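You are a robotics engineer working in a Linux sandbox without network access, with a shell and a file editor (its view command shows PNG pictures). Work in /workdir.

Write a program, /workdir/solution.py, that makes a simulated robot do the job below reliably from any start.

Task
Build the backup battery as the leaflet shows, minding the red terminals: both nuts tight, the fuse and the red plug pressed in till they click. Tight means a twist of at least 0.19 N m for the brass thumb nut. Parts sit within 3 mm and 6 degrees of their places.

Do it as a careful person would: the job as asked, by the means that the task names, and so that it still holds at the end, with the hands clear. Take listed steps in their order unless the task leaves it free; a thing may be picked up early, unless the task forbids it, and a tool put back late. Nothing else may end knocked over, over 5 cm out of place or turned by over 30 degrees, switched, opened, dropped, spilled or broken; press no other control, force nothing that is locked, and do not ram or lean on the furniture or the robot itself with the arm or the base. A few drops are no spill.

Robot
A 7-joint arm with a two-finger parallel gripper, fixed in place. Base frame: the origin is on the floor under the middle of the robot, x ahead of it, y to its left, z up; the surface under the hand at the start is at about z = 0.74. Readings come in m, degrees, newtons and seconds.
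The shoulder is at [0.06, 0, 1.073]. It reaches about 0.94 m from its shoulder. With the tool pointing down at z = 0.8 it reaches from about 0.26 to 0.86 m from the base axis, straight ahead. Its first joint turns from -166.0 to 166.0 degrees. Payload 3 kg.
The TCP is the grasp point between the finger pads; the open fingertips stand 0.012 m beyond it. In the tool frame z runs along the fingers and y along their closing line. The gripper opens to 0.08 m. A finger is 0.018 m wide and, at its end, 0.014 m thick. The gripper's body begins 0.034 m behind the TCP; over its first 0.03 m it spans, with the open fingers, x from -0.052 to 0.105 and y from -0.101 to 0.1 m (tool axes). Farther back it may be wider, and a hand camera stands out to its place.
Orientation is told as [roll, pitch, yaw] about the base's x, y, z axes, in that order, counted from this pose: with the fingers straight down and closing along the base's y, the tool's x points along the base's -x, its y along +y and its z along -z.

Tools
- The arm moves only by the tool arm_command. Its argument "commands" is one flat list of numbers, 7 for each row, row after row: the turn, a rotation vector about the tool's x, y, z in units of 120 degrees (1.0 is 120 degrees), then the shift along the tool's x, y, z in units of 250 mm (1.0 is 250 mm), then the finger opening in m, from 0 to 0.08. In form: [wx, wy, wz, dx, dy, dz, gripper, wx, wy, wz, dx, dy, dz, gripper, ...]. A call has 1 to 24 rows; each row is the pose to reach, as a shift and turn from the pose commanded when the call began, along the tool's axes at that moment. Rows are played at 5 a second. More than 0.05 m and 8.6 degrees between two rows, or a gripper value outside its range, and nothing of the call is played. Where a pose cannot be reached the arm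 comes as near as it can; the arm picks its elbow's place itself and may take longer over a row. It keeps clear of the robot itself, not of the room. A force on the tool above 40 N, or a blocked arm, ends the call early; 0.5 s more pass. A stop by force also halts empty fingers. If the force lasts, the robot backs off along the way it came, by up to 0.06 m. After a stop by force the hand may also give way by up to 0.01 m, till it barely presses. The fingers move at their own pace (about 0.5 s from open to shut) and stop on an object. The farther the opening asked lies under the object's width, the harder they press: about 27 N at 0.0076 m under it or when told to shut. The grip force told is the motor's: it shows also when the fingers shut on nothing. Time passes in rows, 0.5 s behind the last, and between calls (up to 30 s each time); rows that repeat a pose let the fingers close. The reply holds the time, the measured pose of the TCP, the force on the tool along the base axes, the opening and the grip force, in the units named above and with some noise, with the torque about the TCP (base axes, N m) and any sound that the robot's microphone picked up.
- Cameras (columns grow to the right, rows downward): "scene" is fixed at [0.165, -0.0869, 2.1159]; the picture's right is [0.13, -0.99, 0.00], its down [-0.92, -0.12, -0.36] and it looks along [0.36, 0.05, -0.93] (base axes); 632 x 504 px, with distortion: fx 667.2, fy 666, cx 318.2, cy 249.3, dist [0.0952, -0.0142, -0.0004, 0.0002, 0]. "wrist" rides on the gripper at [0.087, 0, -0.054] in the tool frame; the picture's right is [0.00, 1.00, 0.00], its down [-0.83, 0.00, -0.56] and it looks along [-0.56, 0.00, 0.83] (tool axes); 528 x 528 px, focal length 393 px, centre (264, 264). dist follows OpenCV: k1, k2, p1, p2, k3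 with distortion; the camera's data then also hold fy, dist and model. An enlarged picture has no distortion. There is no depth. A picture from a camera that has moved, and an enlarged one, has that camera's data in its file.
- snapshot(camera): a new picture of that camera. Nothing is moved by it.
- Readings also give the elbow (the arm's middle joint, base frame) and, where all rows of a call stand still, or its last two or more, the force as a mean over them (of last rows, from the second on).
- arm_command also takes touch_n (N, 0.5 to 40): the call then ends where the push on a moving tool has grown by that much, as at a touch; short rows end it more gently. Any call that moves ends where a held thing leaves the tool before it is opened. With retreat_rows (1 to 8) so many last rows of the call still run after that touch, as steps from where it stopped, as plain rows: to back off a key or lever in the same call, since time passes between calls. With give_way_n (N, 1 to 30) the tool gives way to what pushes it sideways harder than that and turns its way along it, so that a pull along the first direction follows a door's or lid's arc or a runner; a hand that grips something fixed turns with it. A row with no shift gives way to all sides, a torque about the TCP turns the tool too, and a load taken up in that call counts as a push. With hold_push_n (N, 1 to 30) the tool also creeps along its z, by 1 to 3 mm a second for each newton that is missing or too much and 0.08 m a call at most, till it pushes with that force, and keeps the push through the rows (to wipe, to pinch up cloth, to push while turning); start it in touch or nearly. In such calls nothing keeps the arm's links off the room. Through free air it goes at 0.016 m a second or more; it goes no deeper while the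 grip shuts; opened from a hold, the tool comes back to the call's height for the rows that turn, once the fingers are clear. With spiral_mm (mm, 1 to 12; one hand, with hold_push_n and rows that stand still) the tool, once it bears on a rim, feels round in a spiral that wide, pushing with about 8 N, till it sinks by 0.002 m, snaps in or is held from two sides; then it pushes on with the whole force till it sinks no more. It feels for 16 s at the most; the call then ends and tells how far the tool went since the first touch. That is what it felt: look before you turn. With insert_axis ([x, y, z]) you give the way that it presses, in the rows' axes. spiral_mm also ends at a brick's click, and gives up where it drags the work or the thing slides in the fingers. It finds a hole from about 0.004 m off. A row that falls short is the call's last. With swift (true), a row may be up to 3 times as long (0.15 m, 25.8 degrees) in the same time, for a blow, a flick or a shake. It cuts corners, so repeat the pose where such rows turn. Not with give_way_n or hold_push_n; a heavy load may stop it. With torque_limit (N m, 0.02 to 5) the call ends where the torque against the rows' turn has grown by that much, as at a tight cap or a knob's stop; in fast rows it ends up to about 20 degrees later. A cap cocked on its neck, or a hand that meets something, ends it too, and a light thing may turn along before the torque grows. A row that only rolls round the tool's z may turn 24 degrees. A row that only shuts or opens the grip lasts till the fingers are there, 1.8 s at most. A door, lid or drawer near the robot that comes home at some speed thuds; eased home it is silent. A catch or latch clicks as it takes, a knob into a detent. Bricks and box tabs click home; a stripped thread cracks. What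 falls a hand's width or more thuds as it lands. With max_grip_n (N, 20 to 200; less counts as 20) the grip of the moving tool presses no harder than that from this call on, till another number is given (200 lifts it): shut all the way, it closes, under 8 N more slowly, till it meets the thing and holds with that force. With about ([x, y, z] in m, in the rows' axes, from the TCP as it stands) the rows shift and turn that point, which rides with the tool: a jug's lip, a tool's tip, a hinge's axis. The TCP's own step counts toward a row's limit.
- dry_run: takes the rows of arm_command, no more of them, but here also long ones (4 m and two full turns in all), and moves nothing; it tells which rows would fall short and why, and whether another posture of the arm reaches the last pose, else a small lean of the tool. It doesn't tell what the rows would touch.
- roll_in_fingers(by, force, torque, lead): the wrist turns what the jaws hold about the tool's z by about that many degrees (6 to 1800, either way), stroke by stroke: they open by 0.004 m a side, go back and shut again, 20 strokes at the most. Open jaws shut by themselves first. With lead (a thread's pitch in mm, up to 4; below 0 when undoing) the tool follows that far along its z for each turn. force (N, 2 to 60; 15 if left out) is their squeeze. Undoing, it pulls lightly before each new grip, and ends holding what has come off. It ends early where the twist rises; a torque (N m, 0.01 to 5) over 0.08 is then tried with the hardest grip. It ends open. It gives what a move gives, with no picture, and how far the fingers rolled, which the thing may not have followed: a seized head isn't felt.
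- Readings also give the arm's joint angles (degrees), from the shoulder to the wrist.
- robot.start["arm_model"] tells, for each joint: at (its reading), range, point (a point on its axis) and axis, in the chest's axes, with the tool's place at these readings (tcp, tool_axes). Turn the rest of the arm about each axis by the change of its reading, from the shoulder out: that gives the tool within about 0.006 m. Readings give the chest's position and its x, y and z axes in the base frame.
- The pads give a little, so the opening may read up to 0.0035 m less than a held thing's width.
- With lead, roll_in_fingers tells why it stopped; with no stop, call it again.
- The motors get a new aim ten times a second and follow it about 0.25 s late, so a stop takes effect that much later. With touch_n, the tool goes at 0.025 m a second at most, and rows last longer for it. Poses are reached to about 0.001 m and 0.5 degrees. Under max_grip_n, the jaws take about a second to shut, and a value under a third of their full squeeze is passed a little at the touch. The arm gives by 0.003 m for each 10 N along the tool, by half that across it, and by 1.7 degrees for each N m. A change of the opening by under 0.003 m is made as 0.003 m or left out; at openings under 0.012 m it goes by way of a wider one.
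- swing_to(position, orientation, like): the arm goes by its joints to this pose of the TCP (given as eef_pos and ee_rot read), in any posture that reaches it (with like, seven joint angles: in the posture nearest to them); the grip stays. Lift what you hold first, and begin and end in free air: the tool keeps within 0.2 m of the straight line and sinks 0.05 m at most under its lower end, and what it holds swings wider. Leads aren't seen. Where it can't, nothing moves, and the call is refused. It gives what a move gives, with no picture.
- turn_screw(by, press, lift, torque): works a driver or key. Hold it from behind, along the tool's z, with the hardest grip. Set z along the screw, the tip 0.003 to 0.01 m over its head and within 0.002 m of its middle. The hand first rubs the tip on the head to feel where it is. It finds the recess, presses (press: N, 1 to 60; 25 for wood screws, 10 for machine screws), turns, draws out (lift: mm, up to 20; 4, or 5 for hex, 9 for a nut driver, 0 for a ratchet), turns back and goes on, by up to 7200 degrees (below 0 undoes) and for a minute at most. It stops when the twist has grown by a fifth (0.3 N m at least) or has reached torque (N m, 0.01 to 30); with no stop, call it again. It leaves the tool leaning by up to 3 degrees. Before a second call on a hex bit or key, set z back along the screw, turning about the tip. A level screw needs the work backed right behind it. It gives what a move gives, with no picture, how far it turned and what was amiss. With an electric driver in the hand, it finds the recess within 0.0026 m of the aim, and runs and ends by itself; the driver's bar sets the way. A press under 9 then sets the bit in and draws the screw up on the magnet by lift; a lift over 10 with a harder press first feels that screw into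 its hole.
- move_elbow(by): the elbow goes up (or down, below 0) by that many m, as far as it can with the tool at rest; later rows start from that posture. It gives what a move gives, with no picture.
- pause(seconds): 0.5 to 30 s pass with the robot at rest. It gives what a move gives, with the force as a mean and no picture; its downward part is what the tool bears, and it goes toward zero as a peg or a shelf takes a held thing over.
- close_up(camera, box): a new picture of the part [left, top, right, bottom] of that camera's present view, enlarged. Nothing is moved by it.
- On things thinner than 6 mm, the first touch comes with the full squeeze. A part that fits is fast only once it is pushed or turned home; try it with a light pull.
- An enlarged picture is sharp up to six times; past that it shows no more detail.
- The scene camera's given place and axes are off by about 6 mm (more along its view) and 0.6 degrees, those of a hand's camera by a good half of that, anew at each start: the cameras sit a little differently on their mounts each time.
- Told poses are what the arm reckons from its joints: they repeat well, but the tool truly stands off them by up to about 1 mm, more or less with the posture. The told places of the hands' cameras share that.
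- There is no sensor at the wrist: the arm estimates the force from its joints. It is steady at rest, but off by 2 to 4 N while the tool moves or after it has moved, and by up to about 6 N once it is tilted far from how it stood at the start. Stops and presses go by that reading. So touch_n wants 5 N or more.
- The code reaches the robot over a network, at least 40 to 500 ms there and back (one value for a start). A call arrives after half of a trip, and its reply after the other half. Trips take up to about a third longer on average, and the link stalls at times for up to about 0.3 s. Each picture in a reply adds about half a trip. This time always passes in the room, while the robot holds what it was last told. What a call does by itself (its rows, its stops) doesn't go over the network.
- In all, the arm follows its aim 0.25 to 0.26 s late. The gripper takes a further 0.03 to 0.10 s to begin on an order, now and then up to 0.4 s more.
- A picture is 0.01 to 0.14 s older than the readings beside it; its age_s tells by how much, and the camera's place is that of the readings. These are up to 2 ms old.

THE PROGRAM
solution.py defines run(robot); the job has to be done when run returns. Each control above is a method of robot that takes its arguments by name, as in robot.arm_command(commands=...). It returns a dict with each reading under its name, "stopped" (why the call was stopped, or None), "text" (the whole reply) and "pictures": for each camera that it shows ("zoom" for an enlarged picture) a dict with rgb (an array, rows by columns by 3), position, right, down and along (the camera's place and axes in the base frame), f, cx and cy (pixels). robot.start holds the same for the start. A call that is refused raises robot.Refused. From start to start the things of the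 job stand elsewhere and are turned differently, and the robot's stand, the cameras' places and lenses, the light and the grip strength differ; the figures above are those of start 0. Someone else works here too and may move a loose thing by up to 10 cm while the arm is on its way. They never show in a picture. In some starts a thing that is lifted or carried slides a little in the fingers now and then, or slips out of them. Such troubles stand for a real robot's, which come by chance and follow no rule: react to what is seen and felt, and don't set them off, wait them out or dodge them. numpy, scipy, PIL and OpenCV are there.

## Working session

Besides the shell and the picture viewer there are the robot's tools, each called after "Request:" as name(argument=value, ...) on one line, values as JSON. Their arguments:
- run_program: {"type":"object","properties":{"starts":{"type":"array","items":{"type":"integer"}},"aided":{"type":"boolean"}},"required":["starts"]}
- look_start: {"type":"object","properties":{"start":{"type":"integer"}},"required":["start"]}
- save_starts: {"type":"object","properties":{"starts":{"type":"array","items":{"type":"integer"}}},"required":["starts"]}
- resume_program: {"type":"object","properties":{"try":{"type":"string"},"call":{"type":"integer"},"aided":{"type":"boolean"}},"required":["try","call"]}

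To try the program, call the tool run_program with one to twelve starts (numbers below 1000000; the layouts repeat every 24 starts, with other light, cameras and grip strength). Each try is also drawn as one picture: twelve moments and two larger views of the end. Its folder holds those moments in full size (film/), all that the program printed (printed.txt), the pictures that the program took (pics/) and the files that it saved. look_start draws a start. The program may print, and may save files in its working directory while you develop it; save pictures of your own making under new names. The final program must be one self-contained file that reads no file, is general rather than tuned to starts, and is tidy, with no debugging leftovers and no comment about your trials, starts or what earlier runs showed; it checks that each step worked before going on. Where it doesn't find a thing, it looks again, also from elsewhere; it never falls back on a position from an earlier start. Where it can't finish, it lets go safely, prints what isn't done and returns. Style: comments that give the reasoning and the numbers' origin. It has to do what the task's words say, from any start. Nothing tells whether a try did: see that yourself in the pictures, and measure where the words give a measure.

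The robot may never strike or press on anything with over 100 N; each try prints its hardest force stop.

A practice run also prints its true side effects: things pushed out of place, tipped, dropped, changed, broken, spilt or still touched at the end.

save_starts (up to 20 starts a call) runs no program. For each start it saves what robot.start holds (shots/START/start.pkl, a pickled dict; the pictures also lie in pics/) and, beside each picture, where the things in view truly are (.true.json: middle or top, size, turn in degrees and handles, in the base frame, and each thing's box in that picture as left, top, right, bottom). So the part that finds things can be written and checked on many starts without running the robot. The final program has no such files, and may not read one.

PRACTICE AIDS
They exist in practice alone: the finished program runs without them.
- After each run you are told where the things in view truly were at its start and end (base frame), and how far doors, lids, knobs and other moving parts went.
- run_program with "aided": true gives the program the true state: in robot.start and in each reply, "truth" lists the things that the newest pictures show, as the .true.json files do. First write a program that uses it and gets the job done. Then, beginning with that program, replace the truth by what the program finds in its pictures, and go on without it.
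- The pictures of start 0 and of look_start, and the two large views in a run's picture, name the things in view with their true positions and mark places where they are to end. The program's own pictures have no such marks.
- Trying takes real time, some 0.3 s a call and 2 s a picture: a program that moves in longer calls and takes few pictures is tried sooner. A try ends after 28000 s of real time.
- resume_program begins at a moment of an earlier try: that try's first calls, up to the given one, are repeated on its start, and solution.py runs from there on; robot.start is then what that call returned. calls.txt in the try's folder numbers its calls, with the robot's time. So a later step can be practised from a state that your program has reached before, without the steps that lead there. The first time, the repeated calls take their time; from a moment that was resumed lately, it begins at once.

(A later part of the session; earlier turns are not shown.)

```bash
cd /workdir && cat src/j_job.py
```

```text
# ---------------------------------------------------------------- the job

class Job:
    TRIES = 30  # grips and setbacks for one part
    # Where a part is aimed at, try after try (mm): the seats leave 0.5 to 1 mm a side, and chamfers as much again.
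    AIMS = [(0, 0), (0, 0), (0.9, 0), (-0.9, 0), (0, 1.1), (0, -1.1)]

    def __init__(self, robot):
        self.arm = Arm(robot)
        self.bench = Bench(self.arm)
        self.planner = Planner(self.bench)
        self.done = 0  # the number of the last seat whose step is finished
        self.studied = False  # whether the parts for which there is no plan have just been looked at closely
        self.slid = np.zeros(3)  # how far the battery has been slid to make room
        self.goal = self.arm.T  # the tool pose at which a part is to be taken or left next

    # ---- taking and leaving

    def approach(self, part, grip):
        """Hover over the place where the part is to be gripped."""
        self.goal = part.T @ grip.poses[0]
        posture = Station(self.bench, part, part.T, grip).postures[0]
        self.arm.set_jaws(max(grip.widths[0] + 14 * MM, 0.05))
        self.bench.travel(pose(p=way_up(self.goal) * HOVER) @ self.goal, posture)

    def descend(self, part, grip):
        """Go down to the part from the hovering place, with the jaws as wide as there is room for."""
        arm, bench = self.arm, self.bench
        tool, width = part.T @ grip.poses[0], grip.widths[0]
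        if np.isinf(Station(bench, part, part.T, grip, room=0.5 * MM).costs[0]) or gap(arm.T, tool)[1] > 20:
            raise Setback(f"the {part.name} lies otherwise than it seemed")
        way = way_up(tool)
        openings = [ajar(width) + extra * MM * bool(width) for extra in (0, 3, 6, 10)]
        gaps = [clearance(tool, hand(o), bench.things, way * HOVER, 3 * MM)[0] for o in openings]
        arm.set_jaws(max(o for o, g in zip(openings, gaps) if g >= gaps[0] - 0.1 * MM))
        bench.go(pose(p=way * 0.04) @ tool)
        if part not in bench.trusted and not bench.outlined(part, bench.look(part.corners, wide=False)):
            bench.trusted.append(part)
            part.views = []
            bench.go(pose(p=way * HOVER) @ tool)
            raise Setback(f"the {part.name} seems to have been moved")
        part.tried.append(grip.poses[0])
        if not (arm.feel(pose(p=way * 0.006) @ tool) and arm.feel(tool)):
            arm.move(pose(p=way * HOVER) @ tool)
            bench.recover(part)
            bench.review(part.middle)
            raise Setback(f"the fingers met something on the way to the {part.name}")
        if part.corners[:, 2].max() < TABLE + 6 * MM:  # for a thin part the fingers bear on the table with some 3 N
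            arm.move(shift(z=-min(finger.lift for finger in fingers(tool, width)) - 1 * MM) @ tool)
        return tool

    def seize(self, part, grip):
        arm, width = self.arm, grip.widths[0]
        tool = self.descend(part, grip)
        arm.roll([0] * 2, [min(arm.asked, ajar(width - 2 * MM))] * 2)  # with little run-up the pads meet it gently
        arm.set_jaws(0)
        if not max(0.5 * MM, 0.5 * width - 2 * MM) < arm.opening < width + 2 * MM:
            self.unhand(max(width, arm.opening))
            self.bench.recover(part)
            raise Setback(f"the grip on the {part.name} failed")
        return tool

    def unhand(self, width):
        arm = self.arm
        arm.set_jaws(ajar(width))
        tool, way = arm.aim, way_up(arm.aim)
        arm.feel(pose(p=way * 0.025) @ tool)
        arm.move(pose(p=way * HOVER) @ tool)  # as far as the arm reaches

    def take(self, part, grip):
        arm, bench = self.arm, self.bench
        self.approach(part, grip)
        bench.inspect(part)
        tool = self.seize(part, grip)
        bench.hold(part, inv(grip.poses[0]), min(grip.widths[0], arm.opening + 2 * MM))
        arm.feel(shift(z=0.02) @ tool)
        bench.check_hold()
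        bench.go(pose(p=way_up(tool) * HOVER) @ tool)
        bench.sight_load(bench.look(bench.load().corners, wide=False))

    def shove(self, part, grip, way):
        """Push a part over the table with the shut fingertips."""
        arm, bench = self.arm, self.bench
        self.approach(part, grip)
        bench.inspect(part)
        tool = self.descend(part, grip)
        arm.feel(shift(*way) @ arm.aim, force=15)
        gone = (arm.T - tool)[:3, 3] * (1, 1, 0)
        part.T = shift(*gone) @ part.T
        arm.feel(shift(*gone - 4 * MM * unit(way)) @ tool)
        self.unhand(0)
        arm.set_jaws(0.06)
        bench.recover(part)

    def slide(self, grip, way):
        """Slide the battery over the table."""
        arm, bench, frame = self.arm, self.bench, self.bench.built[0]
        self.approach(frame, grip)
        views = bench.look()
        bench.check_around(views[0])
        bench.sight_battery(views)
        bench.trusted.append(frame)
        tool, before = self.seize(frame, grip), frame.middle
        arm.feel(shift(*way) @ tool, force=25)
        bench.shift_battery(shift(*(arm.T - tool)[:2, 3]) @ frame.T)
        self.unhand(grip.widths[0])
        if bench.sight_battery(bench.look()) < 0.35:  # it may have lagged and turned
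            bench.recover(frame)
        self.slid += (frame.middle - before) * (1, 1, 0)

    def look_ahead(self):
        """With its lid on, the battery is harder to slide: so now is the time, if it bars the way to a later part."""
        planner, later = self.planner, self.bench.loose("nut", "fuse", "plug")
        try:
            for part in later:
                if not planner.within_grasp(part):
                    self.bench.recover(part)
            if not all(map(planner.within_grasp, later)):
                self.slide(*planner.make_room(lambda: all(map(planner.within_grasp, later)), (0.035,)))
        except Setback as setback:
            print(f"the battery: {setback}")

    def slide_back(self):
        """Nothing may end over 5 cm out of its place; 4 cm leave some for what the nuts' strokes drag."""
        for share in (1, 0.7, 1, 0.7):
            grip = np.linalg.norm(self.slid) > 0.04 and self.planner.slide_grip(-share * self.slid)
            try:
                if grip:
                    self.slide(grip, -share * self.slid)
            except Setback as setback:
                print(f"the battery: {setback}")

    def let_go(self):
        self.bench.check_hold()
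        part = self.bench.release()
        self.unhand(self.bench.width)
        return part

    def carry_to(self, station):
        """Bring the load over the station and see that, as it is held by then, the hand has room there."""
        bench = self.bench
        self.goal = station.T @ inv(bench.in_hand)
        bench.travel(shift(z=station.rise) @ self.goal, station.postures[0])
        views = bench.look(np.vstack([bench.load().corners, bench.held.at(station.T).corners]))
        bench.sight_load(views)
        bench.check_around(views[0])
        if not self.planner.recheck(station):
            raise Setback(f"the {bench.held.name} has shifted in the fingers")
        return views

    def put_down(self, station):
        arm, bench = self.arm, self.bench
        self.carry_to(station)
        bench.go(shift(z=0.035) @ station.T @ inv(bench.in_hand))
        if station.in_holder:
            return self.stand_up(station)
        if arm.feel(shift(z=0.004) @ station.T @ inv(bench.in_hand)):
            arm.feel(station.T @ inv(bench.in_hand))
        part = self.let_go()
        if gap(station.T, station.rest.T)[1] > 1:
            bench.recover(part)

    def set_aside(self):
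        """Lower the load onto a bare spot till it or the fingers touch, however it may be held."""
        arm, bench = self.arm, self.bench
        tools = self.planner.bare_spots(bench.held)[0] @ pose(turn(np.arange(8)[:, None] * np.pi / 4 * UP) @ DOWN, 0.15 * UP)
        postures, reached = arm.kin.postures(tools)
        k = (np.abs(postures - arm.q).max(1) + 1000 * ~reached).argmin()
        bench.travel(tools[k], postures[k])
        arm.feel(shift(z=(TIP + 2) * MM - 0.15) @ tools[k])
        return self.let_go()

    def stand_up(self, station):
        """From just over the holder, drop the load into its slot."""
        arm, bench, holder = self.arm, self.bench, self.bench.named("holder")[0]
        local, sunk = inv(holder.T) @ station.T, inv(holder.T) @ station.rest.T

        def tool(up):
            return shift(z=up) @ holder.T @ local @ inv(bench.in_hand)

        for up in (0.014, 0.009):
            views = bench.look(np.vstack([bench.load().corners, holder.corners]))
            bench.sight_load(views)
            if bench.sight_holder(views) < 0.3:
                bench.go(tool(HOVER))
                bench.recover(holder)
                raise Setback("the holder isn't where it was")
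            arm.feel(tool(up))
        arm.feel(tool(0))
        bench.check_hold()
        if (arm.T - tool(0))[2, 3] > 3 * MM:
            bench.go(tool(HOVER))
            raise Setback("it won't go into the holder")
        self.let_go().T = holder.T @ sunk

    # ---- putting a part in

    def insert(self, station):
        """Lower the load into its seat and let go. Returns the part, or None if it won't go in."""
        arm, bench, seat = self.arm, self.bench, station.seat
        stop = max(station.stop, seat.stop)

        def goal(up, x=0.0, y=0.0):
            return nearest_twin(seat.name, seat_pose(seat, bench.built) @ shift(x, y, up), station.T)

        def tool(*place):
            return goal(*place) @ inv(bench.in_hand)

        def lower(*places):
            """Tells whether the tool came within 2.5 mm of the last place's height."""
            arm.feel(*(tool(*place) for place in places))
            bench.check_hold()
            return (arm.T - tool(*places[-1]))[2, 3] < 2.5 * MM

        def sight():
            views = bench.look(np.vstack([bench.load().corners, bench.held.at(goal(seat.gate)).corners]))
            bench.sight_load(views)
            bench.sight_battery(views, seat.on)

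        if bench.sight_battery(self.carry_to(station), seat.on) < 0.2:
            bench.recover(bench.built[0])
            raise Setback("the battery isn't where it was")
        past = (PILLAR_TOP - FLOOR - 10) * MM
        by_pillar = [(past + 0.06, seat.aside), (past, seat.aside), (past - 0.03, seat.aside / 3)]
        arm.snapped = False
        if lower(*by_pillar * bool(seat.aside), (seat.gate + 0.012,)):
            for x, y in np.array(self.AIMS) * MM:
                sight()
                for _ in range(4):  # the arm lands better after a move than it corrects at rest
                    lower((seat.gate + 0.005, x, y))
                    lower((seat.gate + 0.0015, x, y))
                    if np.linalg.norm((bench.load().T - goal(0, x, y))[:2, 3]) < 0.3 * MM:
                        break
                if (lower((max(seat.gate - 0.005, stop), x, y))
                        and (seat.gate < 0.02 or lower((stop + 0.005,))) and lower((stop,))):
                    if seat.gate < 0.02:  # a small part may have swivelled in the fingers instead of going in
                        bench.sight_load(bench.look(bench.load().corners, wide=False))
                    if self.sits(bench.load(), seat, stop):
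                        if station.stop < stop or seat is SEATS[-1] and arm.T[2, 2] < -0.9:
                            self.push_home(arm.aim, stop + 2 * MM)
                        part = self.let_go()
                        part.T = shift(z=seat.stop - stop) @ part.T
                        return part
                bench.go(shift(z=max(0, (goal(seat.gate + 0.008) - bench.load().T)[2, 3])) @ arm.T)
        bench.go(shift(z=(goal(station.rise + stop) - bench.load().T)[2, 3]) @ arm.T)

    def sits(self, part, seat, stop=0.0):
        """Whether the part is in its seat, or at most stop over it, within the task's 3 mm and 6 degrees. The small
        parts on the lid are seen up to 2.5 mm too high; a nut or a fuse that isn't fast stands 6 mm higher still."""
        local = inv(seat_pose(seat, self.bench.built)) @ part.T
        skew = gap(np.eye(4), nearest_twin(part.name, local, np.eye(4)))[1]
        x, y, z = apply(local, part.shape.centre) - apply(nearest_twin(part.name, np.eye(4), local), part.shape.centre)
        return np.hypot(x, y) < 2.8 * MM and -3 * MM < z < stop + (4.2 if seat.stop else 2.8) * MM and skew < 5

    def verify(self, part, seat, stop=0.0):
        """See that the part sits, from where the hand is or else from other sides."""
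        bench, views, left = self.bench, [], part.T

        def fit(start):
            part.T = start
            return adjust([part], views, bench.things, (2, 1), (2, 2, 2, 1.5, 1.5, 2)), part.T

        for attempt in range(3):
            if attempt:
                bench.vantage(part.middle, 0.22, views)
            views = bench.look(part.corners)
            starts = [left, nearest_twin(part.name, shift(z=stop) @ seat_pose(seat, bench.built), left)]
            part.T = max(map(fit, starts), key=lambda result: result[0])[1]
            bench.sight_battery(views, seat.on)
            edges = adjust([part], views, bench.things, (1, 0.5), (1, 1, 1, 1, 1, 1))
            bench.paint(views, part)
            orient(part, views)
            if edges > 0.4 and bench.shows(part, views)[0] > 0.1 and self.sits(part, seat, stop):
                part.T = nearest_twin(part.name, part.T, seat_pose(seat, bench.built))
                return True
        part.T = left
        return False

    def choose(self, seat):
        """A plan for the next grip. Empty if, for want of one, something else was done that may help."""
        bench, planner = self.bench, self.planner
        parts = bench.loose(seat.name)
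        if not parts:
            views = bench.scour()
            bench.paint(views)
            bench.take_stock(views)
            return ()
        # One that has fallen onto the battery would be in the way of the others.
        astray = [part for part in parts if (np.abs(apply(inv(bench.built[0].T), part.middle)[:2]) < (0.09, 0.045)).all()]
        plan = astray and planner.plan(astray, seat) or planner.plan(parts, seat)
        if plan or not self.studied:
            self.studied = not plan
            for part in parts * self.studied:  # from afar it may have been seen wrongly
                bench.recover(part)
            return plan
        self.studied = False
        plan = planner.clearing(parts, seat)
        if plan:
            return plan
        push = planner.seat_open(parts[0], seat) and planner.shoving(parts)
        if push:
            self.shove(*push)
        else:
            self.slide(*planner.make_room(lambda: planner.workable(parts, seat) and planner.plan(parts, seat)))
        return ()

    def place(self, seat):
        """Get a part into the seat, by way of the table where no one grip does for both ends of the way."""
        bench, planner = self.bench, self.planner
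        station, regrip, bumps = None, False, [self.arm.bumps]
        for _ in range(self.TRIES):
            try:
                if self.arm.bumps > bumps[-1]:  # something isn't as it was thought to be
                    bumps.append(self.arm.bumps)
                    if len(bumps) > 4:
                        break
                    bench.review(self.arm.T[:3, 3] * (1, 1, 0) + (TABLE + 0.04) * UP)
                if not bench.held:
                    for part in bench.loose(seat.name):  # one that has turned out to be in stays in
                        if self.sits(part, seat, seat.stop) and self.verify(part, seat, seat.stop):
                            return part
                    plan = self.choose(seat)
                    if not plan:
                        continue
                    part, grip, station = plan
                    self.take(part, grip)
                    regrip = grip.costs[0] >= Grips.MAKESHIFT
                if bench.load_edges < 0.3:  # there is no telling how it is held
                    station, regrip = None, True
                station = station and planner.recheck(station) or planner.replan(seat, regrip)
                if not station:
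                    bench.recover(self.set_aside())
                    continue
                if not station.seat:
                    self.put_down(station)
                    continue
                part = self.insert(station)
                regrip = True
                if not part:
                    raise Setback("it won't go in")
                if not self.verify(part, station.seat, seat.stop):
                    bench.recover(part)
                    raise Setback("it doesn't sit right")
                if station.seat is seat:
                    return part
            except Setback as setback:
                print(f"{seat.label}: {setback}")
                bench.mishaps.append(self.goal)
                station = None
        raise Setback(f"{seat.label} isn't in its place")

    # ---- making a part fast

    def hover_over(self, part, turns, height):
        """Go over the part with the tool upright, where it can roll through the turns (degrees from
        the frame's y to the closing line) at this height over the part's foot. Returns the tool's axes at 0."""
        bench, kin = self.bench, self.arm.kin
        choices = []
        for half in (0, 180):
            R = rz(heading(bench.built[0].T[:3, 0]) + half) @ DOWN
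            tools = np.array([pose(rz(a) @ R, part.T[:3, 3] + (height + up) * UP) for up in (0.04, 0) for a in turns])
            q = kin.postures(tools[0])[0][0]
            postures, reached = kin.solve(tools, q)
            room = min(clearance(tools, hand(0.03), bench.obstacles(*bench.built)).min(), bench.arm_room(postures).min())
            if reached.all() and room > 2 * MM:
                choices.append((min(kin.room(postures).min(), 30) + room / MM - np.abs(q - self.arm.q).max() / 30, R, q))
        if not choices:
            raise Setback(f"the hand can't stand upright over the {part.name}")
        _, R, q = max(choices, key=lambda choice: choice[0])
        bench.travel(pose(rz(turns[0]) @ R, part.T[:3, 3] + (height + 0.04) * UP), q)
        return R

    def screw(self, nut, seat):
        """Run the nut down and tighten it. The strokes keep within 35 degrees of the frame's y, where the
        fingers clear the sockets, and their tips stay 8 mm over the nut's foot, above the terminals' caps."""
        arm, bench = self.arm, self.bench
        free, high, low = 30 * MM, (8 + TIP) * MM, (3 + TIP) * MM

        def tool(angle, height):
            return pose(rz(angle) @ R, nut.T[:3, 3] + height * UP)

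        def sight():
            """Follow the nut, and the battery that the strokes drag along. Returns the way left to go."""
            views, before = bench.look(nut.corners, wide=False), nut.T
            if adjust([nut], views, bench.things, (3, 1.5, 0.8, 0.5), (0.5, 0.5, 0.01, 1.5, 1.5, 3)) < 0.35:
                nut.T = before
                raise Setback("the nut can't be made out")
            after, nut.T = nut.T, before
            bench.shift_battery(shift(*(after - before)[:2, 3]) @ bench.built[0].T)
            nut.T = after
            return (nut.T - seat_pose(seat, bench.built))[2, 3]

        arm.set_jaws(free)
        R = self.hover_over(nut, (35, -35), high)
        bench.sight_battery(bench.look(nut.corners))
        left, stalls = sight(), 0
        if not (arm.feel(tool(35, high + 0.012)) and arm.feel(tool(35, high))):
            raise Setback("the fingers met something on the way to the nut")
        while left > 0.6 * MM:  # the height is seen to a millimetre or two; the twist tells the rest
            for _ in range(min(6, int(left / MM / LEAD * 360 / 70) + 1)):
                # Rows of 23 degrees, and a rest at each end because the arm lags behind the jaws.
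                bench.go(tool(35, high))
                if stalls:  # the thread hasn't caught: bear on it with some 5 N
                    arm.set_jaws(0)
                    arm.move(tool(35, high - 1.5 * MM))
                if not arm.roll([0, 0, 23, 46, 70, 70, 70, 70, 46, 23, 0], [0] * 7 + [free] * 4):
                    raise Setback(f"a stroke was stopped: {arm.state['stopped']}")
                nut.T = shift(z=-LEAD * MM * 70 / 360) @ nut.T
            before, left = left, sight()
            stalls = stalls + 1 if before - left < 0.35 * MM else 0
            if stalls and left < 3 * MM:
                break
            if stalls > 2:
                raise Setback("the nut doesn't run down")
        # The pads hold best with the whole knurl between them; that low, they have to keep to the side
        # away from the cap. The twist is felt to about 0.1 N m only, so it has to pass 0.22 N m in four of
        # five strokes, and each of them goes on while the pads slip, which they do at about 0.3 N m.
        start, tight = 30 * (seat.T[0, 3] < 0), []
        while sum(tight[-5:]) < 4:
            if len(tight) == 32:
                raise Setback("the nut doesn't get tight")
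            bench.go(tool(start, high))
            if len(tight) % 4 == 0:
                sight()
            arm.feel(tool(start, low))
            arm.set_jaws(0)
            tight.append(not arm.roll(range(5, 31, 5), torque_limit=0.22))
            if tight[-1]:
                arm.roll(np.linspace(0, gap(arm.T, tool(start - 30, low))[1], 5)[1:])
            arm.set_jaws(free)
        arm.feel(shift(z=0.025) @ arm.aim)

    def push_home(self, tool, travel):
        """Push down from the tool pose, 1.5 mm (5 N) more at a time, till the catch is heard. Catches take
        25 N at the most, so one that has borne 31 N in silence was home already. Returns the way gone."""
        arm, unloaded = self.arm, self.arm.state["wrist_force"][2]
        for depth in np.arange(0, 20, 1.5) * MM:
            moved = arm.play(arm.aim, [shift(z=-depth) @ tool])
            gone = (tool - arm.T)[2, 3]
            if not moved or arm.snapped or gone > travel or arm.state["wrist_force"][2] - unloaded > 31:
                break
        arm.play(arm.aim, [shift(z=1 * MM - gone) @ tool])
        return gone

    def press(self, part):
        """Press the part home with the shut fingertips."""
        arm = self.arm
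        top = part.shape.corners[:, 2].max() + TIP * MM
        arm.set_jaws(0)
        tool = pose(self.hover_over(part, (0,), top), part.T[:3, 3] + top * UP)
        arm.feel(shift(z=0.012) @ tool)
        arm.feel(shift(z=0.003) @ tool)
        part.T = shift(z=-self.push_home(tool, 0.012)) @ part.T
        self.bench.go(shift(z=0.05) @ tool)
        arm.set_jaws(0.05)

    def fasten(self, part, seat):
        for _ in range(3):
            try:
                if part.name == "nut":
                    self.screw(part, seat)
                elif not self.arm.snapped:
                    self.press(part)
                if self.verify(part, seat):
                    return
                self.arm.snapped = False
            except Setback as setback:
                print(f"{seat.label}: {setback}")
                self.arm.set_jaws(0.032)
                self.arm.move(shift(z=0.04) @ self.arm.T)
        raise Setback(f"{seat.label} isn't fast")

    # ---- from first to last

    def build(self):
        self.bench.survey()
        for seat in SEATS[self.done + 1:]:
            if seat.name == "lid":
                self.look_ahead()
            part = self.place(seat)
            self.bench.built.append(part)
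            if seat.stop:
                self.fasten(part, seat)
            self.done += 1
            self.slide_back()

    def withdraw(self):
        """Put down what is still held, if need be right where it is, and take the hand away."""
        arm, bench = self.arm, self.bench
        try:
            if bench.held:
                self.set_aside()
        except Setback:
            if bench.held:
                arm.feel(shift(z=-bench.load().lift) @ arm.T)
                self.let_go()
        arm.move(*bench.loft(arm.T, arm.q, 0.28)[:2])


def run(robot):
    job = Job(robot)
    for stage in (job.build, job.withdraw):
        try:
            stage()
        except Setback as setback:
            print(f"Given up: {setback}.")
    missing = [seat.label for seat in SEATS[job.done + 1:]]
    print(f"Not done: {', '.join(missing)}." if missing else "The battery is built.")
```

```bash
cd /workdir && cat src/h_bench.py
```

```text
# ---------------------------------------------------------------- what stands where

class Bench:
    """The things on the table, kept up to date from the hand camera, and the ways between them."""

    def __init__(self, arm):
        self.arm, self.optics, self.rng = arm, Optics(), np.random.default_rng(0)
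        self.things = []  # all but the held one
        self.built = []  # those of them that make up the battery so far, the frame first
        self.held = self.in_hand = None
        self.width = 0.0  # of the held part between the pads
        self.load_edges = 1.0  # the share of its edges that were last found
        self.trusted = []  # things that seemed gone since the last grip, but were found in their places
        self.mishaps = []  # the tool poses that were aimed at when something went amiss
        pictures = arm.robot.start["pictures"]
        self.lens = View(pictures["wrist"], self.optics)
        self.camera = inv(arm.T) @ self.lens.told
        # The fixed camera is aimed at the work, so it tells in which direction to look.
        eye, along = (np.array(pictures["scene"][key], float) for key in ("position", "along"))
        self.ahead = pose(rz(heading(eye + along * (TABLE - eye[2]) / along[2])))
        self.places = apply(self.ahead, np.stack(np.meshgrid(
            np.arange(0.15, 1.1, 0.007), np.arange(-0.7, 0.7, 0.007), [TABLE], indexing="ij"), -1)[:, :, 0])
        self.margin = None  # how far inside the table's edge the places lie

    def named(self, name):
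        return [thing for thing in self.things if thing.name == name]

    def loose(self, *names):
        return [thing for thing in self.things if thing.name in names and thing not in self.built]

    def obstacles(self, *ignored):
        return [TABLE_TOP] + [thing for thing in self.things if thing not in ignored]

    def place_of(self, point):
        """The index of the place under the point."""
        distances = np.linalg.norm(self.places - point, axis=2)
        return np.unravel_index(distances.argmin(), distances.shape)

    def distance_to(self, thing):
        """From each of the places to the thing's footprint."""
        sides = ConvexHull(thing.corners[:, :2]).equations
        return (self.places[..., :2] @ sides[:, :2].T + sides[:, 2]).max(-1)

    def load(self):
        return self.held.at(self.arm.T @ self.in_hand)

    def carried(self):
        return hand(self.arm.opening) + ([self.held.at(self.in_hand)] if self.held else [])

    def arm_room(self, postures):
        """For each posture, the least gap that the wrist and the forearm leave."""
        _, points, axes = self.arm.kin.forward(postures)
        y, gaps = axes[:, 5], []
        for link, z in ((WRIST, axes[:, 6]), (FOREARM, axes[:, 4])):
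            poses = pose(np.stack([np.cross(y, z), y, z], -1), points[:, 5])
            gaps.append(clearance(poses, [Thing("arm", link, np.eye(4))], self.obstacles()))
        return np.minimum(*gaps)

    # ---- getting about

    def loft(self, T, q, floor):
        """The way up from T till nothing hangs lower than floor over the table: straight up as far as
        the arm reaches, then drawn in toward the robot. Returns two poses and the last one's posture."""
        rise = max(0, TABLE + floor - min(apply(T, thing.corners)[:, 2].min() for thing in self.carried()))
        straight = pose(p=np.linspace(rise, 0, 12)[:, None] * UP) @ T
        drawn = pose(p=rise * UP - np.arange(0, 0.3, 0.02)[:, None] * unit(T[:3, 3] * (1, 1, 0))) @ T
        first = straight[self.arm.kin.solve(straight, q)[1].argmax()]
        postures, reached = self.arm.kin.solve(drawn, q, relax=0.2)
        return first, drawn[reached.argmax()], postures[reached.argmax()]

    def clear_between(self, *poses):
        poses = np.array(poses)
        return clearance(poses[:-1], self.carried(), self.obstacles(), np.diff(poses[:, :3, 3], axis=0)).min() > 0

    def travel(self, T, q):
        """Up, across by the joints, and down to T: as low as leaves 25 mm of room all the way."""
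        arm = self.arm
        distance, angle = gap(arm.T, T)
        if distance < 0.06 and angle < 15 and np.abs(arm.q - q).max() < 40 and self.clear_between(arm.T, T):
            return self.go(T)
        for floor, detour in ((0.13, 0), (0.19, 0), (0.25, 0), (0.25, 0.1), (0.3, 0.15)):
            (a0, a1, qa), (b0, b1, qb) = self.loft(arm.T, arm.q, floor), self.loft(T, q, floor)
            stops = [(b1, qb)]
            if detour:
                half = arm.kin.forward((qa + qb) / 2)[0][0]
                half[:3, 3] = unit(half[:3, 3] * (1, 1, 0)) * (0.62 - detour) + UP * max(a1[2, 3], b1[2, 3])
                postures, reached = arm.kin.solve(half, (qa + qb) / 2)
                stops = [(half, postures[0])] * int(reached[0]) + stops
            corners = [qa] + [posture for _, posture in stops]
            way = np.concatenate([np.linspace(*leg, 30) for leg in itertools.pairwise(corners)])
            room = min(clearance(arm.kin.forward(way)[0], self.carried(), self.obstacles()).min(), self.arm_room(way).min())
            if room < 25 * MM or not self.clear_between(b1, b0, T):
                continue
            if gap(arm.T, a1)[0] > 5 * MM:
                self.go(a0, a1)
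            swung = all(arm.swing(*stop) for stop in stops)
            self.check_hold()
            if swung:
                return self.go(b0, T)
        raise Setback("no free way")

    def go(self, *goals):
        done = self.arm.move(*goals)
        self.check_hold()
        if not done:
            raise Setback(f"stopped on the way: {self.arm.state['stopped']}")
        if np.greater(gap(self.arm.T, goals[-1]), (0.01, 5)).any():
            raise Setback("the arm fell short")

    def check_hold(self):
        """Fingers that have closed up have lost their part. It is looked for once it lies still."""
        if self.held and self.arm.opening < max(0.5 * MM, 0.3 * self.width):
            part = self.release()
            part.T = shift(z=-part.lift) @ part.T
            self.arm.set_jaws(0.06)
            self.recover(part)
            raise Setback(f"the {part.name} slipped out of the fingers")

    def hold(self, part, in_hand, width):
        self.things.remove(part)
        self.held, self.in_hand, self.width, self.load_edges = part, in_hand, width, 1.0
        self.trusted, part.views = [], []

    def release(self):
        """Count the held part among the things on the table again."""
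        part, part.T = self.held, self.arm.T @ self.in_hand
        self.things.append(part)
        self.held, self.arm.tip = None, np.zeros(3)
        return part

    # ---- taking pictures

    def look(self, *details, wide=True):
        """A picture from where the hand is, and enlarged ones round each of the sets of points."""
        T, robot, side = self.arm.T, self.arm.robot, self.lens.size[0]
        cover = fingers(T, self.arm.opening) + ([self.load()] if self.held else [])
        pictures = [robot.snapshot(camera="wrist")["pictures"]["wrist"]] if wide else []
        for points in details:
            uv = self.lens.pixels(apply(inv(T @ self.camera @ self.optics.mount), points)).clip(0, side)
            size = np.clip(np.ptp(uv, axis=0).max() * 1.1 + 30, side / 5, side)
            corner = np.clip((uv.min(0) + uv.max(0) - size) / 2, 0, side - size)
            if size < 0.8 * side or not pictures:
                box = np.r_[corner, corner + size].clip(0, side).tolist()
                pictures.append(robot.close_up(camera="wrist", box=box)["pictures"]["zoom"])
        return [View(picture, self.optics, cover) for picture in pictures]

    def in_sight(self, things, tools, load):
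        """For each tool pose, the share of the things' surface that is in the picture and not behind the load."""
        cameras = tools @ self.camera
        points = np.vstack([apply(thing.T, thing.shape.patches[0][::6]) for thing in things])
        rays = points - cameras[:, None, :3, 3]
        seen = self.lens.inside(self.lens.pixels(rays @ cameras[:, :3, :3]))
        i, j = np.nonzero(seen)
        seen[i, j] = load.shape.cast(apply(inv(load.T), cameras[i, :3, 3]), rays[i, j] @ load.T[:3, :3])[0] > 1
        return seen.mean(1)

    def vantage(self, point, distance, views=(), lowest=0.0):
        """Go where the camera has the point in plain sight, from another side than the views had."""
        R = np.array([rz(yaw) @ ry(lean) @ DOWN for yaw in range(0, 360, 20) for lean in (-12, 4, 20)] * 2)
        sight = self.camera[:3, :3] @ unit((0, -0.15, 1))  # above the picture's middle, clear of the fingers
        ranges = np.repeat((distance, distance + 0.07), len(R) // 2)
        eyes = point - R @ sight * ranges[:, None]
        poses = pose(R, eyes - R @ self.camera[:3, 3])
        q, usable = self.arm.kin.postures(poses)
        usable &= np.minimum(clearance(poses, self.carried(), self.obstacles()), self.arm_room(q)) > 28 * MM
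        usable &= poses[:, 2, 3] > TABLE + lowest
        if not usable.any():
            raise Setback("no place to look from")
        others = [thing for thing in self.things if np.linalg.norm(thing.middle - point) > 15 * MM]
        cost = np.abs(q - self.arm.q).max(1) / 200 + 10 * ranges + 1000 * ~usable
        for k in np.nonzero(usable)[0]:
            cost[k] += 4 * hidden(point + 12 * MM * DIRECTIONS[:100:8], eyes[k], others).mean()
            cost[k] -= min([angle_between(eyes[k] - point, view.eye - point) for view in views] + [50]) / 25
        self.travel(poses[cost.argmin()], q[cost.argmin()])

    def sweep(self, aside=0):
        """Pictures of the whole working area, on two arcs well above the leaflet's top (1 m)."""
        views = []
        for radius, height, lean, order in ((0.5, 1.17, 14, 1), (0.68, 1.14, 8, -1)):
            for azimuth in range(-40, 41, 20)[::order]:
                T = self.ahead @ pose(rz(azimuth + aside)) @ pose(ry(lean) @ DOWN, (radius, 0, height))
                q, reached = self.arm.kin.postures(T)
                if reached[0]:
                    self.travel(T, q[0])
                    views += self.look()
        return views

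    def circle(self, point, count, distance=0.36):
        """Pictures of the point's surroundings from so many sides."""
        views = []
        for _ in range(count):
            self.vantage(point, distance, views, lowest=0.2)
            views += self.look()
        return views

    def scour(self):
        """Pictures of the whole table from new places, and of what the battery hides from those."""
        return self.sweep(self.rng.uniform(-10, 10)) + self.circle(self.built[0].middle, 4, 0.4)

    # ---- finding things

    def paint(self, views, *ignored):
        for view in views:
            view.paint(thing for thing in self.things if thing not in ignored)

    def locate(self, thing, views, lead, rests, guesses=(), spreads=(3, 2, 1.2)):
        """Give the thing the best pose near the lead. Returns how well the colours (-1 to 1) and the
        edges (0 to 1) bear that out. The views have to be painted without it."""
        def fit(T):
            trial = thing.at(T)
            edges = settle(trial, views, [other for other in self.things if other is not thing], rests, spreads)
            score, area = (a[0] for a in agreement(thing.shape, trial.T[None], views))
            if thing.name in FACES and self.built and clearance(np.eye(4), [trial], self.built)[0] < -4 * MM:
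                score /= 3  # a loose part can't lie that deep in the battery
            return edges * score, score / (area + 1e-9), edges, trial.T

        poses = list(guesses)
        for T in search(thing.shape, views, lead, self.rng, rests):
            if len(poses) < 4 and all(np.greater(gap(nearest_twin(thing.name, T, other), other), (0.02, 40)).any()
                                      for other in poses):
                poses.append(T)
        fits = [fit(T) for T in poses]
        if thing.name == "nut":  # its colours tell little of which way up it is
            fits.append(fit(max(fits, key=lambda result: result[0])[3] @ OVERTURNED))
        _, colours, edges, thing.T = max(fits, key=lambda result: result[0])
        if orient(thing, views):
            _, colours, edges, thing.T = fit(thing.T)
        return colours, edges

    def seek(self, thing, views, rests):
        """Look for the thing anywhere on the table or on the battery. The views have to be painted."""
        ceiling = (0.4 * self.margin).clip(0, 0.06)  # higher up, the room would show past the table's edge
        if self.built:
            ceiling[self.distance_to(self.built[0]) < 0.01] = 0.2
        if thing.name == "battery":  # nobody moves it by more than 10 cm
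            ceiling[self.distance_to(self.built[0]) > 0.1] = 0
        heights = np.arange(0.007, ceiling.max(), 0.014)
        grid, finds = self.places[:, :, None] + heights[:, None] * UP, []
        best = list(leads(thing.shape, views, grid, heights < ceiling[..., None]))
        for lead in best[:6] + best[:2] * 4:  # the search goes by chance, so the best leads get more tries
            thing.views = nearest_views(views, lead, 4)
            colours, edges = self.locate(thing, thing.views, lead, rests)
            if colours > 0.2 and edges > 0.25:
                finds.append((colours * edges, thing.T, thing.views))
                if colours > 0.45 and edges > 0.38:
                    break
        if finds:
            _, thing.T, thing.views = max(finds, key=lambda find: find[0])
            for view in views:
                view.add(thing)
        return bool(finds)

    def gather(self, views, *names):
        for name in names:
            thing = Thing(name, SHAPES[name], np.eye(4))
            if self.seek(thing, views, RESTS[name]):
                self.things.append(thing)

    def survey(self):
        """Find everything. Large things come first, so that their pixels can't pass for small ones."""
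        views = []
        for aside in (0, 10, -10):
            views += self.sweep(aside)
            self.optics.white = white_of(views)
            leaflets = find_leaflet(views)
            self.things = list(leaflets)
            self.paint(views)
            self.margin = table_margin(views, self.places)
            self.gather(views, "frame")
            self.built = self.named("frame")
            if self.built and leaflets:
                break
        if not self.built:
            raise Setback("the frame is nowhere to be seen")
        views += self.circle(self.built[0].middle, 5, 0.3)
        self.calibrate(self.built, views)
        self.things[:len(leaflets)] = find_leaflet(views) or leaflets
        self.paint(views)
        self.gather(views, *["cell"] * 4)
        self.calibrate([thing for thing in self.things if thing.T[2, 2] > 0.99], views)
        # The dividers hide each other and their rack, so all four are looked for as one.
        pieces = [Thing("divider", SHAPES["divider"], T) for T in RACK_SLOTS] + [Thing("rack", SHAPES["rack"], np.eye(4))]
        whole = Thing("rack", joined(pieces, np.eye(4)), np.eye(4))
        if self.seek(whole, views, STANDING):
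            for piece in pieces:
                piece.T, piece.views = whole.T @ piece.T, list(whole.views)
            self.things += pieces
        self.take_stock(views)

    def take_stock(self, views):
        """Look in the painted views for whatever isn't accounted for."""
        for name, count in STOCK.items():
            self.gather(views, *[name] * (count - len(self.named(name))))

    def calibrate(self, things, views):
        """Fit the camera's mount: only with the right one do the things stand still from all sides."""
        for thing in things:
            thing.T = rested(thing, STANDING)[0]
        adjust(things, views, self.things, (4, 2.5, 1.5, 1, 0.7), ON_TABLE, calibrate=True)
        self.paint(views)
        for thing in things:
            orient(thing, views)

    # ---- keeping up to date

    def shows(self, thing, views):
        """How well the painted views' colours bear the thing out (-1 to 1), and the share of it that they see."""
        score, area = (a[0] for a in agreement(thing.shape, thing.T[None], views, rivals=0))
        return score / (area + 1e-9), area / np.median(thing.shape.patches[2].sum(1))

    def outlined(self, thing, views):
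        """Whether the thing's edges are where they should be; they show even where glare washes its colour out."""
        others = [other for other in self.things if other is not thing]
        return adjust([thing.at(thing.T)], views, others, (1.5, 1), (1, 1, 1, 1, 1, 1)) > 0.35

    def recover(self, thing):
        """Find a thing that isn't where it was: look round its old place, then everywhere."""
        sought = self.built if thing in self.built else [thing]
        if thing in self.built:
            thing = Thing("battery", joined(self.built, self.built[0].T), self.built[0].T)
        for everywhere in (False, True):
            views = self.scour() if everywhere else self.circle(thing.middle, 3)
            self.paint(views, *sought)
            if self.seek(thing, views, RESTS.get(thing.name, STANDING)):
                if thing.name == "battery":
                    self.shift_battery(thing.T)
                return
        if thing.name != "battery":
            self.things.remove(thing)
        raise Setback(f"a {thing.name} is nowhere to be seen")

    def shift_battery(self, T):
        change = T @ inv(self.built[0].T)
        for thing in self.built:
            thing.T = change @ thing.T

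    @contextmanager
    def supposing(self, way):
        """For planning: the battery as if it had been slid along the way."""
        T = self.built[0].T
        self.shift_battery(shift(*way) @ T)
        try:
            yield
        finally:
            self.shift_battery(T)

    def check_around(self, view, *ignored):
        """Someone may have moved things: whatever the view should show and doesn't is looked for."""
        self.paint([view])
        for thing in self.things:
            if thing.name != "leaflet" and thing not in self.built[1:] + self.trusted + list(ignored):
                (colours, seen), old = self.shows(thing, [view]), thing.middle
                if seen > 0.4 and colours < 0 and not self.outlined(thing, [view]):
                    self.trusted.append(thing)
                    self.recover(thing)
                    raise Setback(f"a {thing.name} lies {np.linalg.norm(thing.middle - old):.3f} m from where it was")

    def review(self, point):
        """After a bump: see whether all round the point stands where it is thought to."""
        self.trusted, views = [], self.circle(point, 3)
        if np.linalg.norm(point - self.built[0].middle) < 0.25 and self.sight_battery(views) < 0.3:
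            self.recover(self.built[0])
        for view in views:
            self.check_around(view)

    def inspect(self, part):
        """Fit a loose part closely from where the hand hovers."""
        views, old = self.look(part.corners), part.T
        self.check_around(views[0], part)
        self.paint(views + part.views, part)
        edges = settle(part, views, self.things, RESTS[part.name], (4, 2, 1))
        if edges < 0.5 and self.shows(part, views)[0] < 0.15:
            part.T = old
            self.recover(part)
            raise Setback(f"the {part.name} isn't where it was")
        part.views = views + (part.views[:3] if gap(old, part.T)[0] < 4 * MM else [])
        edges = self.locate(part, part.views, part.middle, RESTS[part.name], [part.T], (2, 1.2, 0.7))[1]
        if edges < 0.33 and part not in self.trusted:
            self.trusted.append(part)
            self.recover(part)
            raise Setback(f"the {part.name} can't be made out from there")
        part.T = nearest_twin(part.name, part.T, old)

    def sight_load(self, views):
        """Fit the held part in the fingers. The pads square it up, but it may slide and swivel on them:
        unless it shows as well as before and in the same place, it is sought from other poses too."""
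        T, load = self.arm.T, views[0].cover[2]

        def fit(start, *coarse):
            trial = load.at(start)
            if coarse:
                adjust([trial], views, self.things, coarse, (1.5, 8, 2, 5, 0.8, 5), T[:3, :3])
            return adjust([trial], views, self.things, (1.5, 0.8, 0.5), (1, 2, 1.5, 1.5, 0.6, 1.5), T[:3, :3]), trial.T

        for view in views:
            view.cover.remove(load)
        self.paint(views)
        edges, found = fit(load.T)
        fits = [fit(found @ OVERTURNED, 3, 2)] if load.name == "nut" else []
        if edges < 0.93 * self.load_edges or gap(found, load.T)[0] > 1.5 * MM:
            fits += [fit(shift(z=-drop * MM) @ load.T) for drop in range(3, 19, 3)] + [fit(load.T, 3, 2)]
            fits += [fit(start, 3, 2) for start in search_held(load, views, T, self.rng)[:3]]
        _, edges, found = max([(1.06 * edges, edges, found)] + [(e, e, at) for e, at in fits], key=lambda result: result[0])
        self.load_edges, load.T = edges, found if edges > 0.3 else load.T
        self.in_hand = inv(T) @ load.T
        self.arm.tip = self.in_hand[:3, 3]
        for view in views:
            view.cover.append(load)

    def sight_holder(self, views):
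        """Fit the holder, which only its slots tell end from end. Returns the share of its edges that were found."""
        holder = self.named("holder")[0]
        others = [thing for thing in self.things if thing is not holder]
        ways = [holder.at(rested(holder, STANDING)[0] @ pose(rz(spin))) for spin in (0, 180)]
        edges = [adjust([way], views, others, (3, 1.5, 0.8, 0.5), (0.1, 0.1, 3, 3, 3, 0.5)) for way in ways]
        turned = edges[1] > 1.1 * edges[0]
        holder.T = ways[turned].T
        if turned:
            raise Setback("the holder stands the other way round")
        return edges[0]

    def sight_battery(self, views, closely=()):
        """Fit all that is built as one piece, then the parts with these numbers by themselves. The slack
        in height and tilt takes up the arm's own error in this posture, so that the fit is true as seen
        from the hand. Only where the edges don't bear out a small shift is a larger one tried."""
        frame, flat = self.built[0], rested(self.built[0], STANDING)[0]
        fits = []
        for spreads, slack in (((1.5, 0.8, 0.5), (0.1, 0.1, 0.4, 1, 1, 0.6)), ((5, 3, 1.5, 0.8, 0.5), ON_TABLE)):
            self.shift_battery(flat)
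            fits.append((adjust(self.built, views, self.things, spreads, slack), frame.T))
            if fits[0][0] > 0.42:
                break
        edges, T = fits[-1] if fits[-1][0] > max(1.2 * fits[0][0], 0.35) else fits[0]
        self.shift_battery(T if edges > 0.2 else flat)
        for k in set(closely) - {0}:
            adjust([self.built[k]], views, self.things, (1, 0.6, 0.4), (0.3, 0.3, 0.7, 0.6, 0.6, 0.3))
        return edges
```

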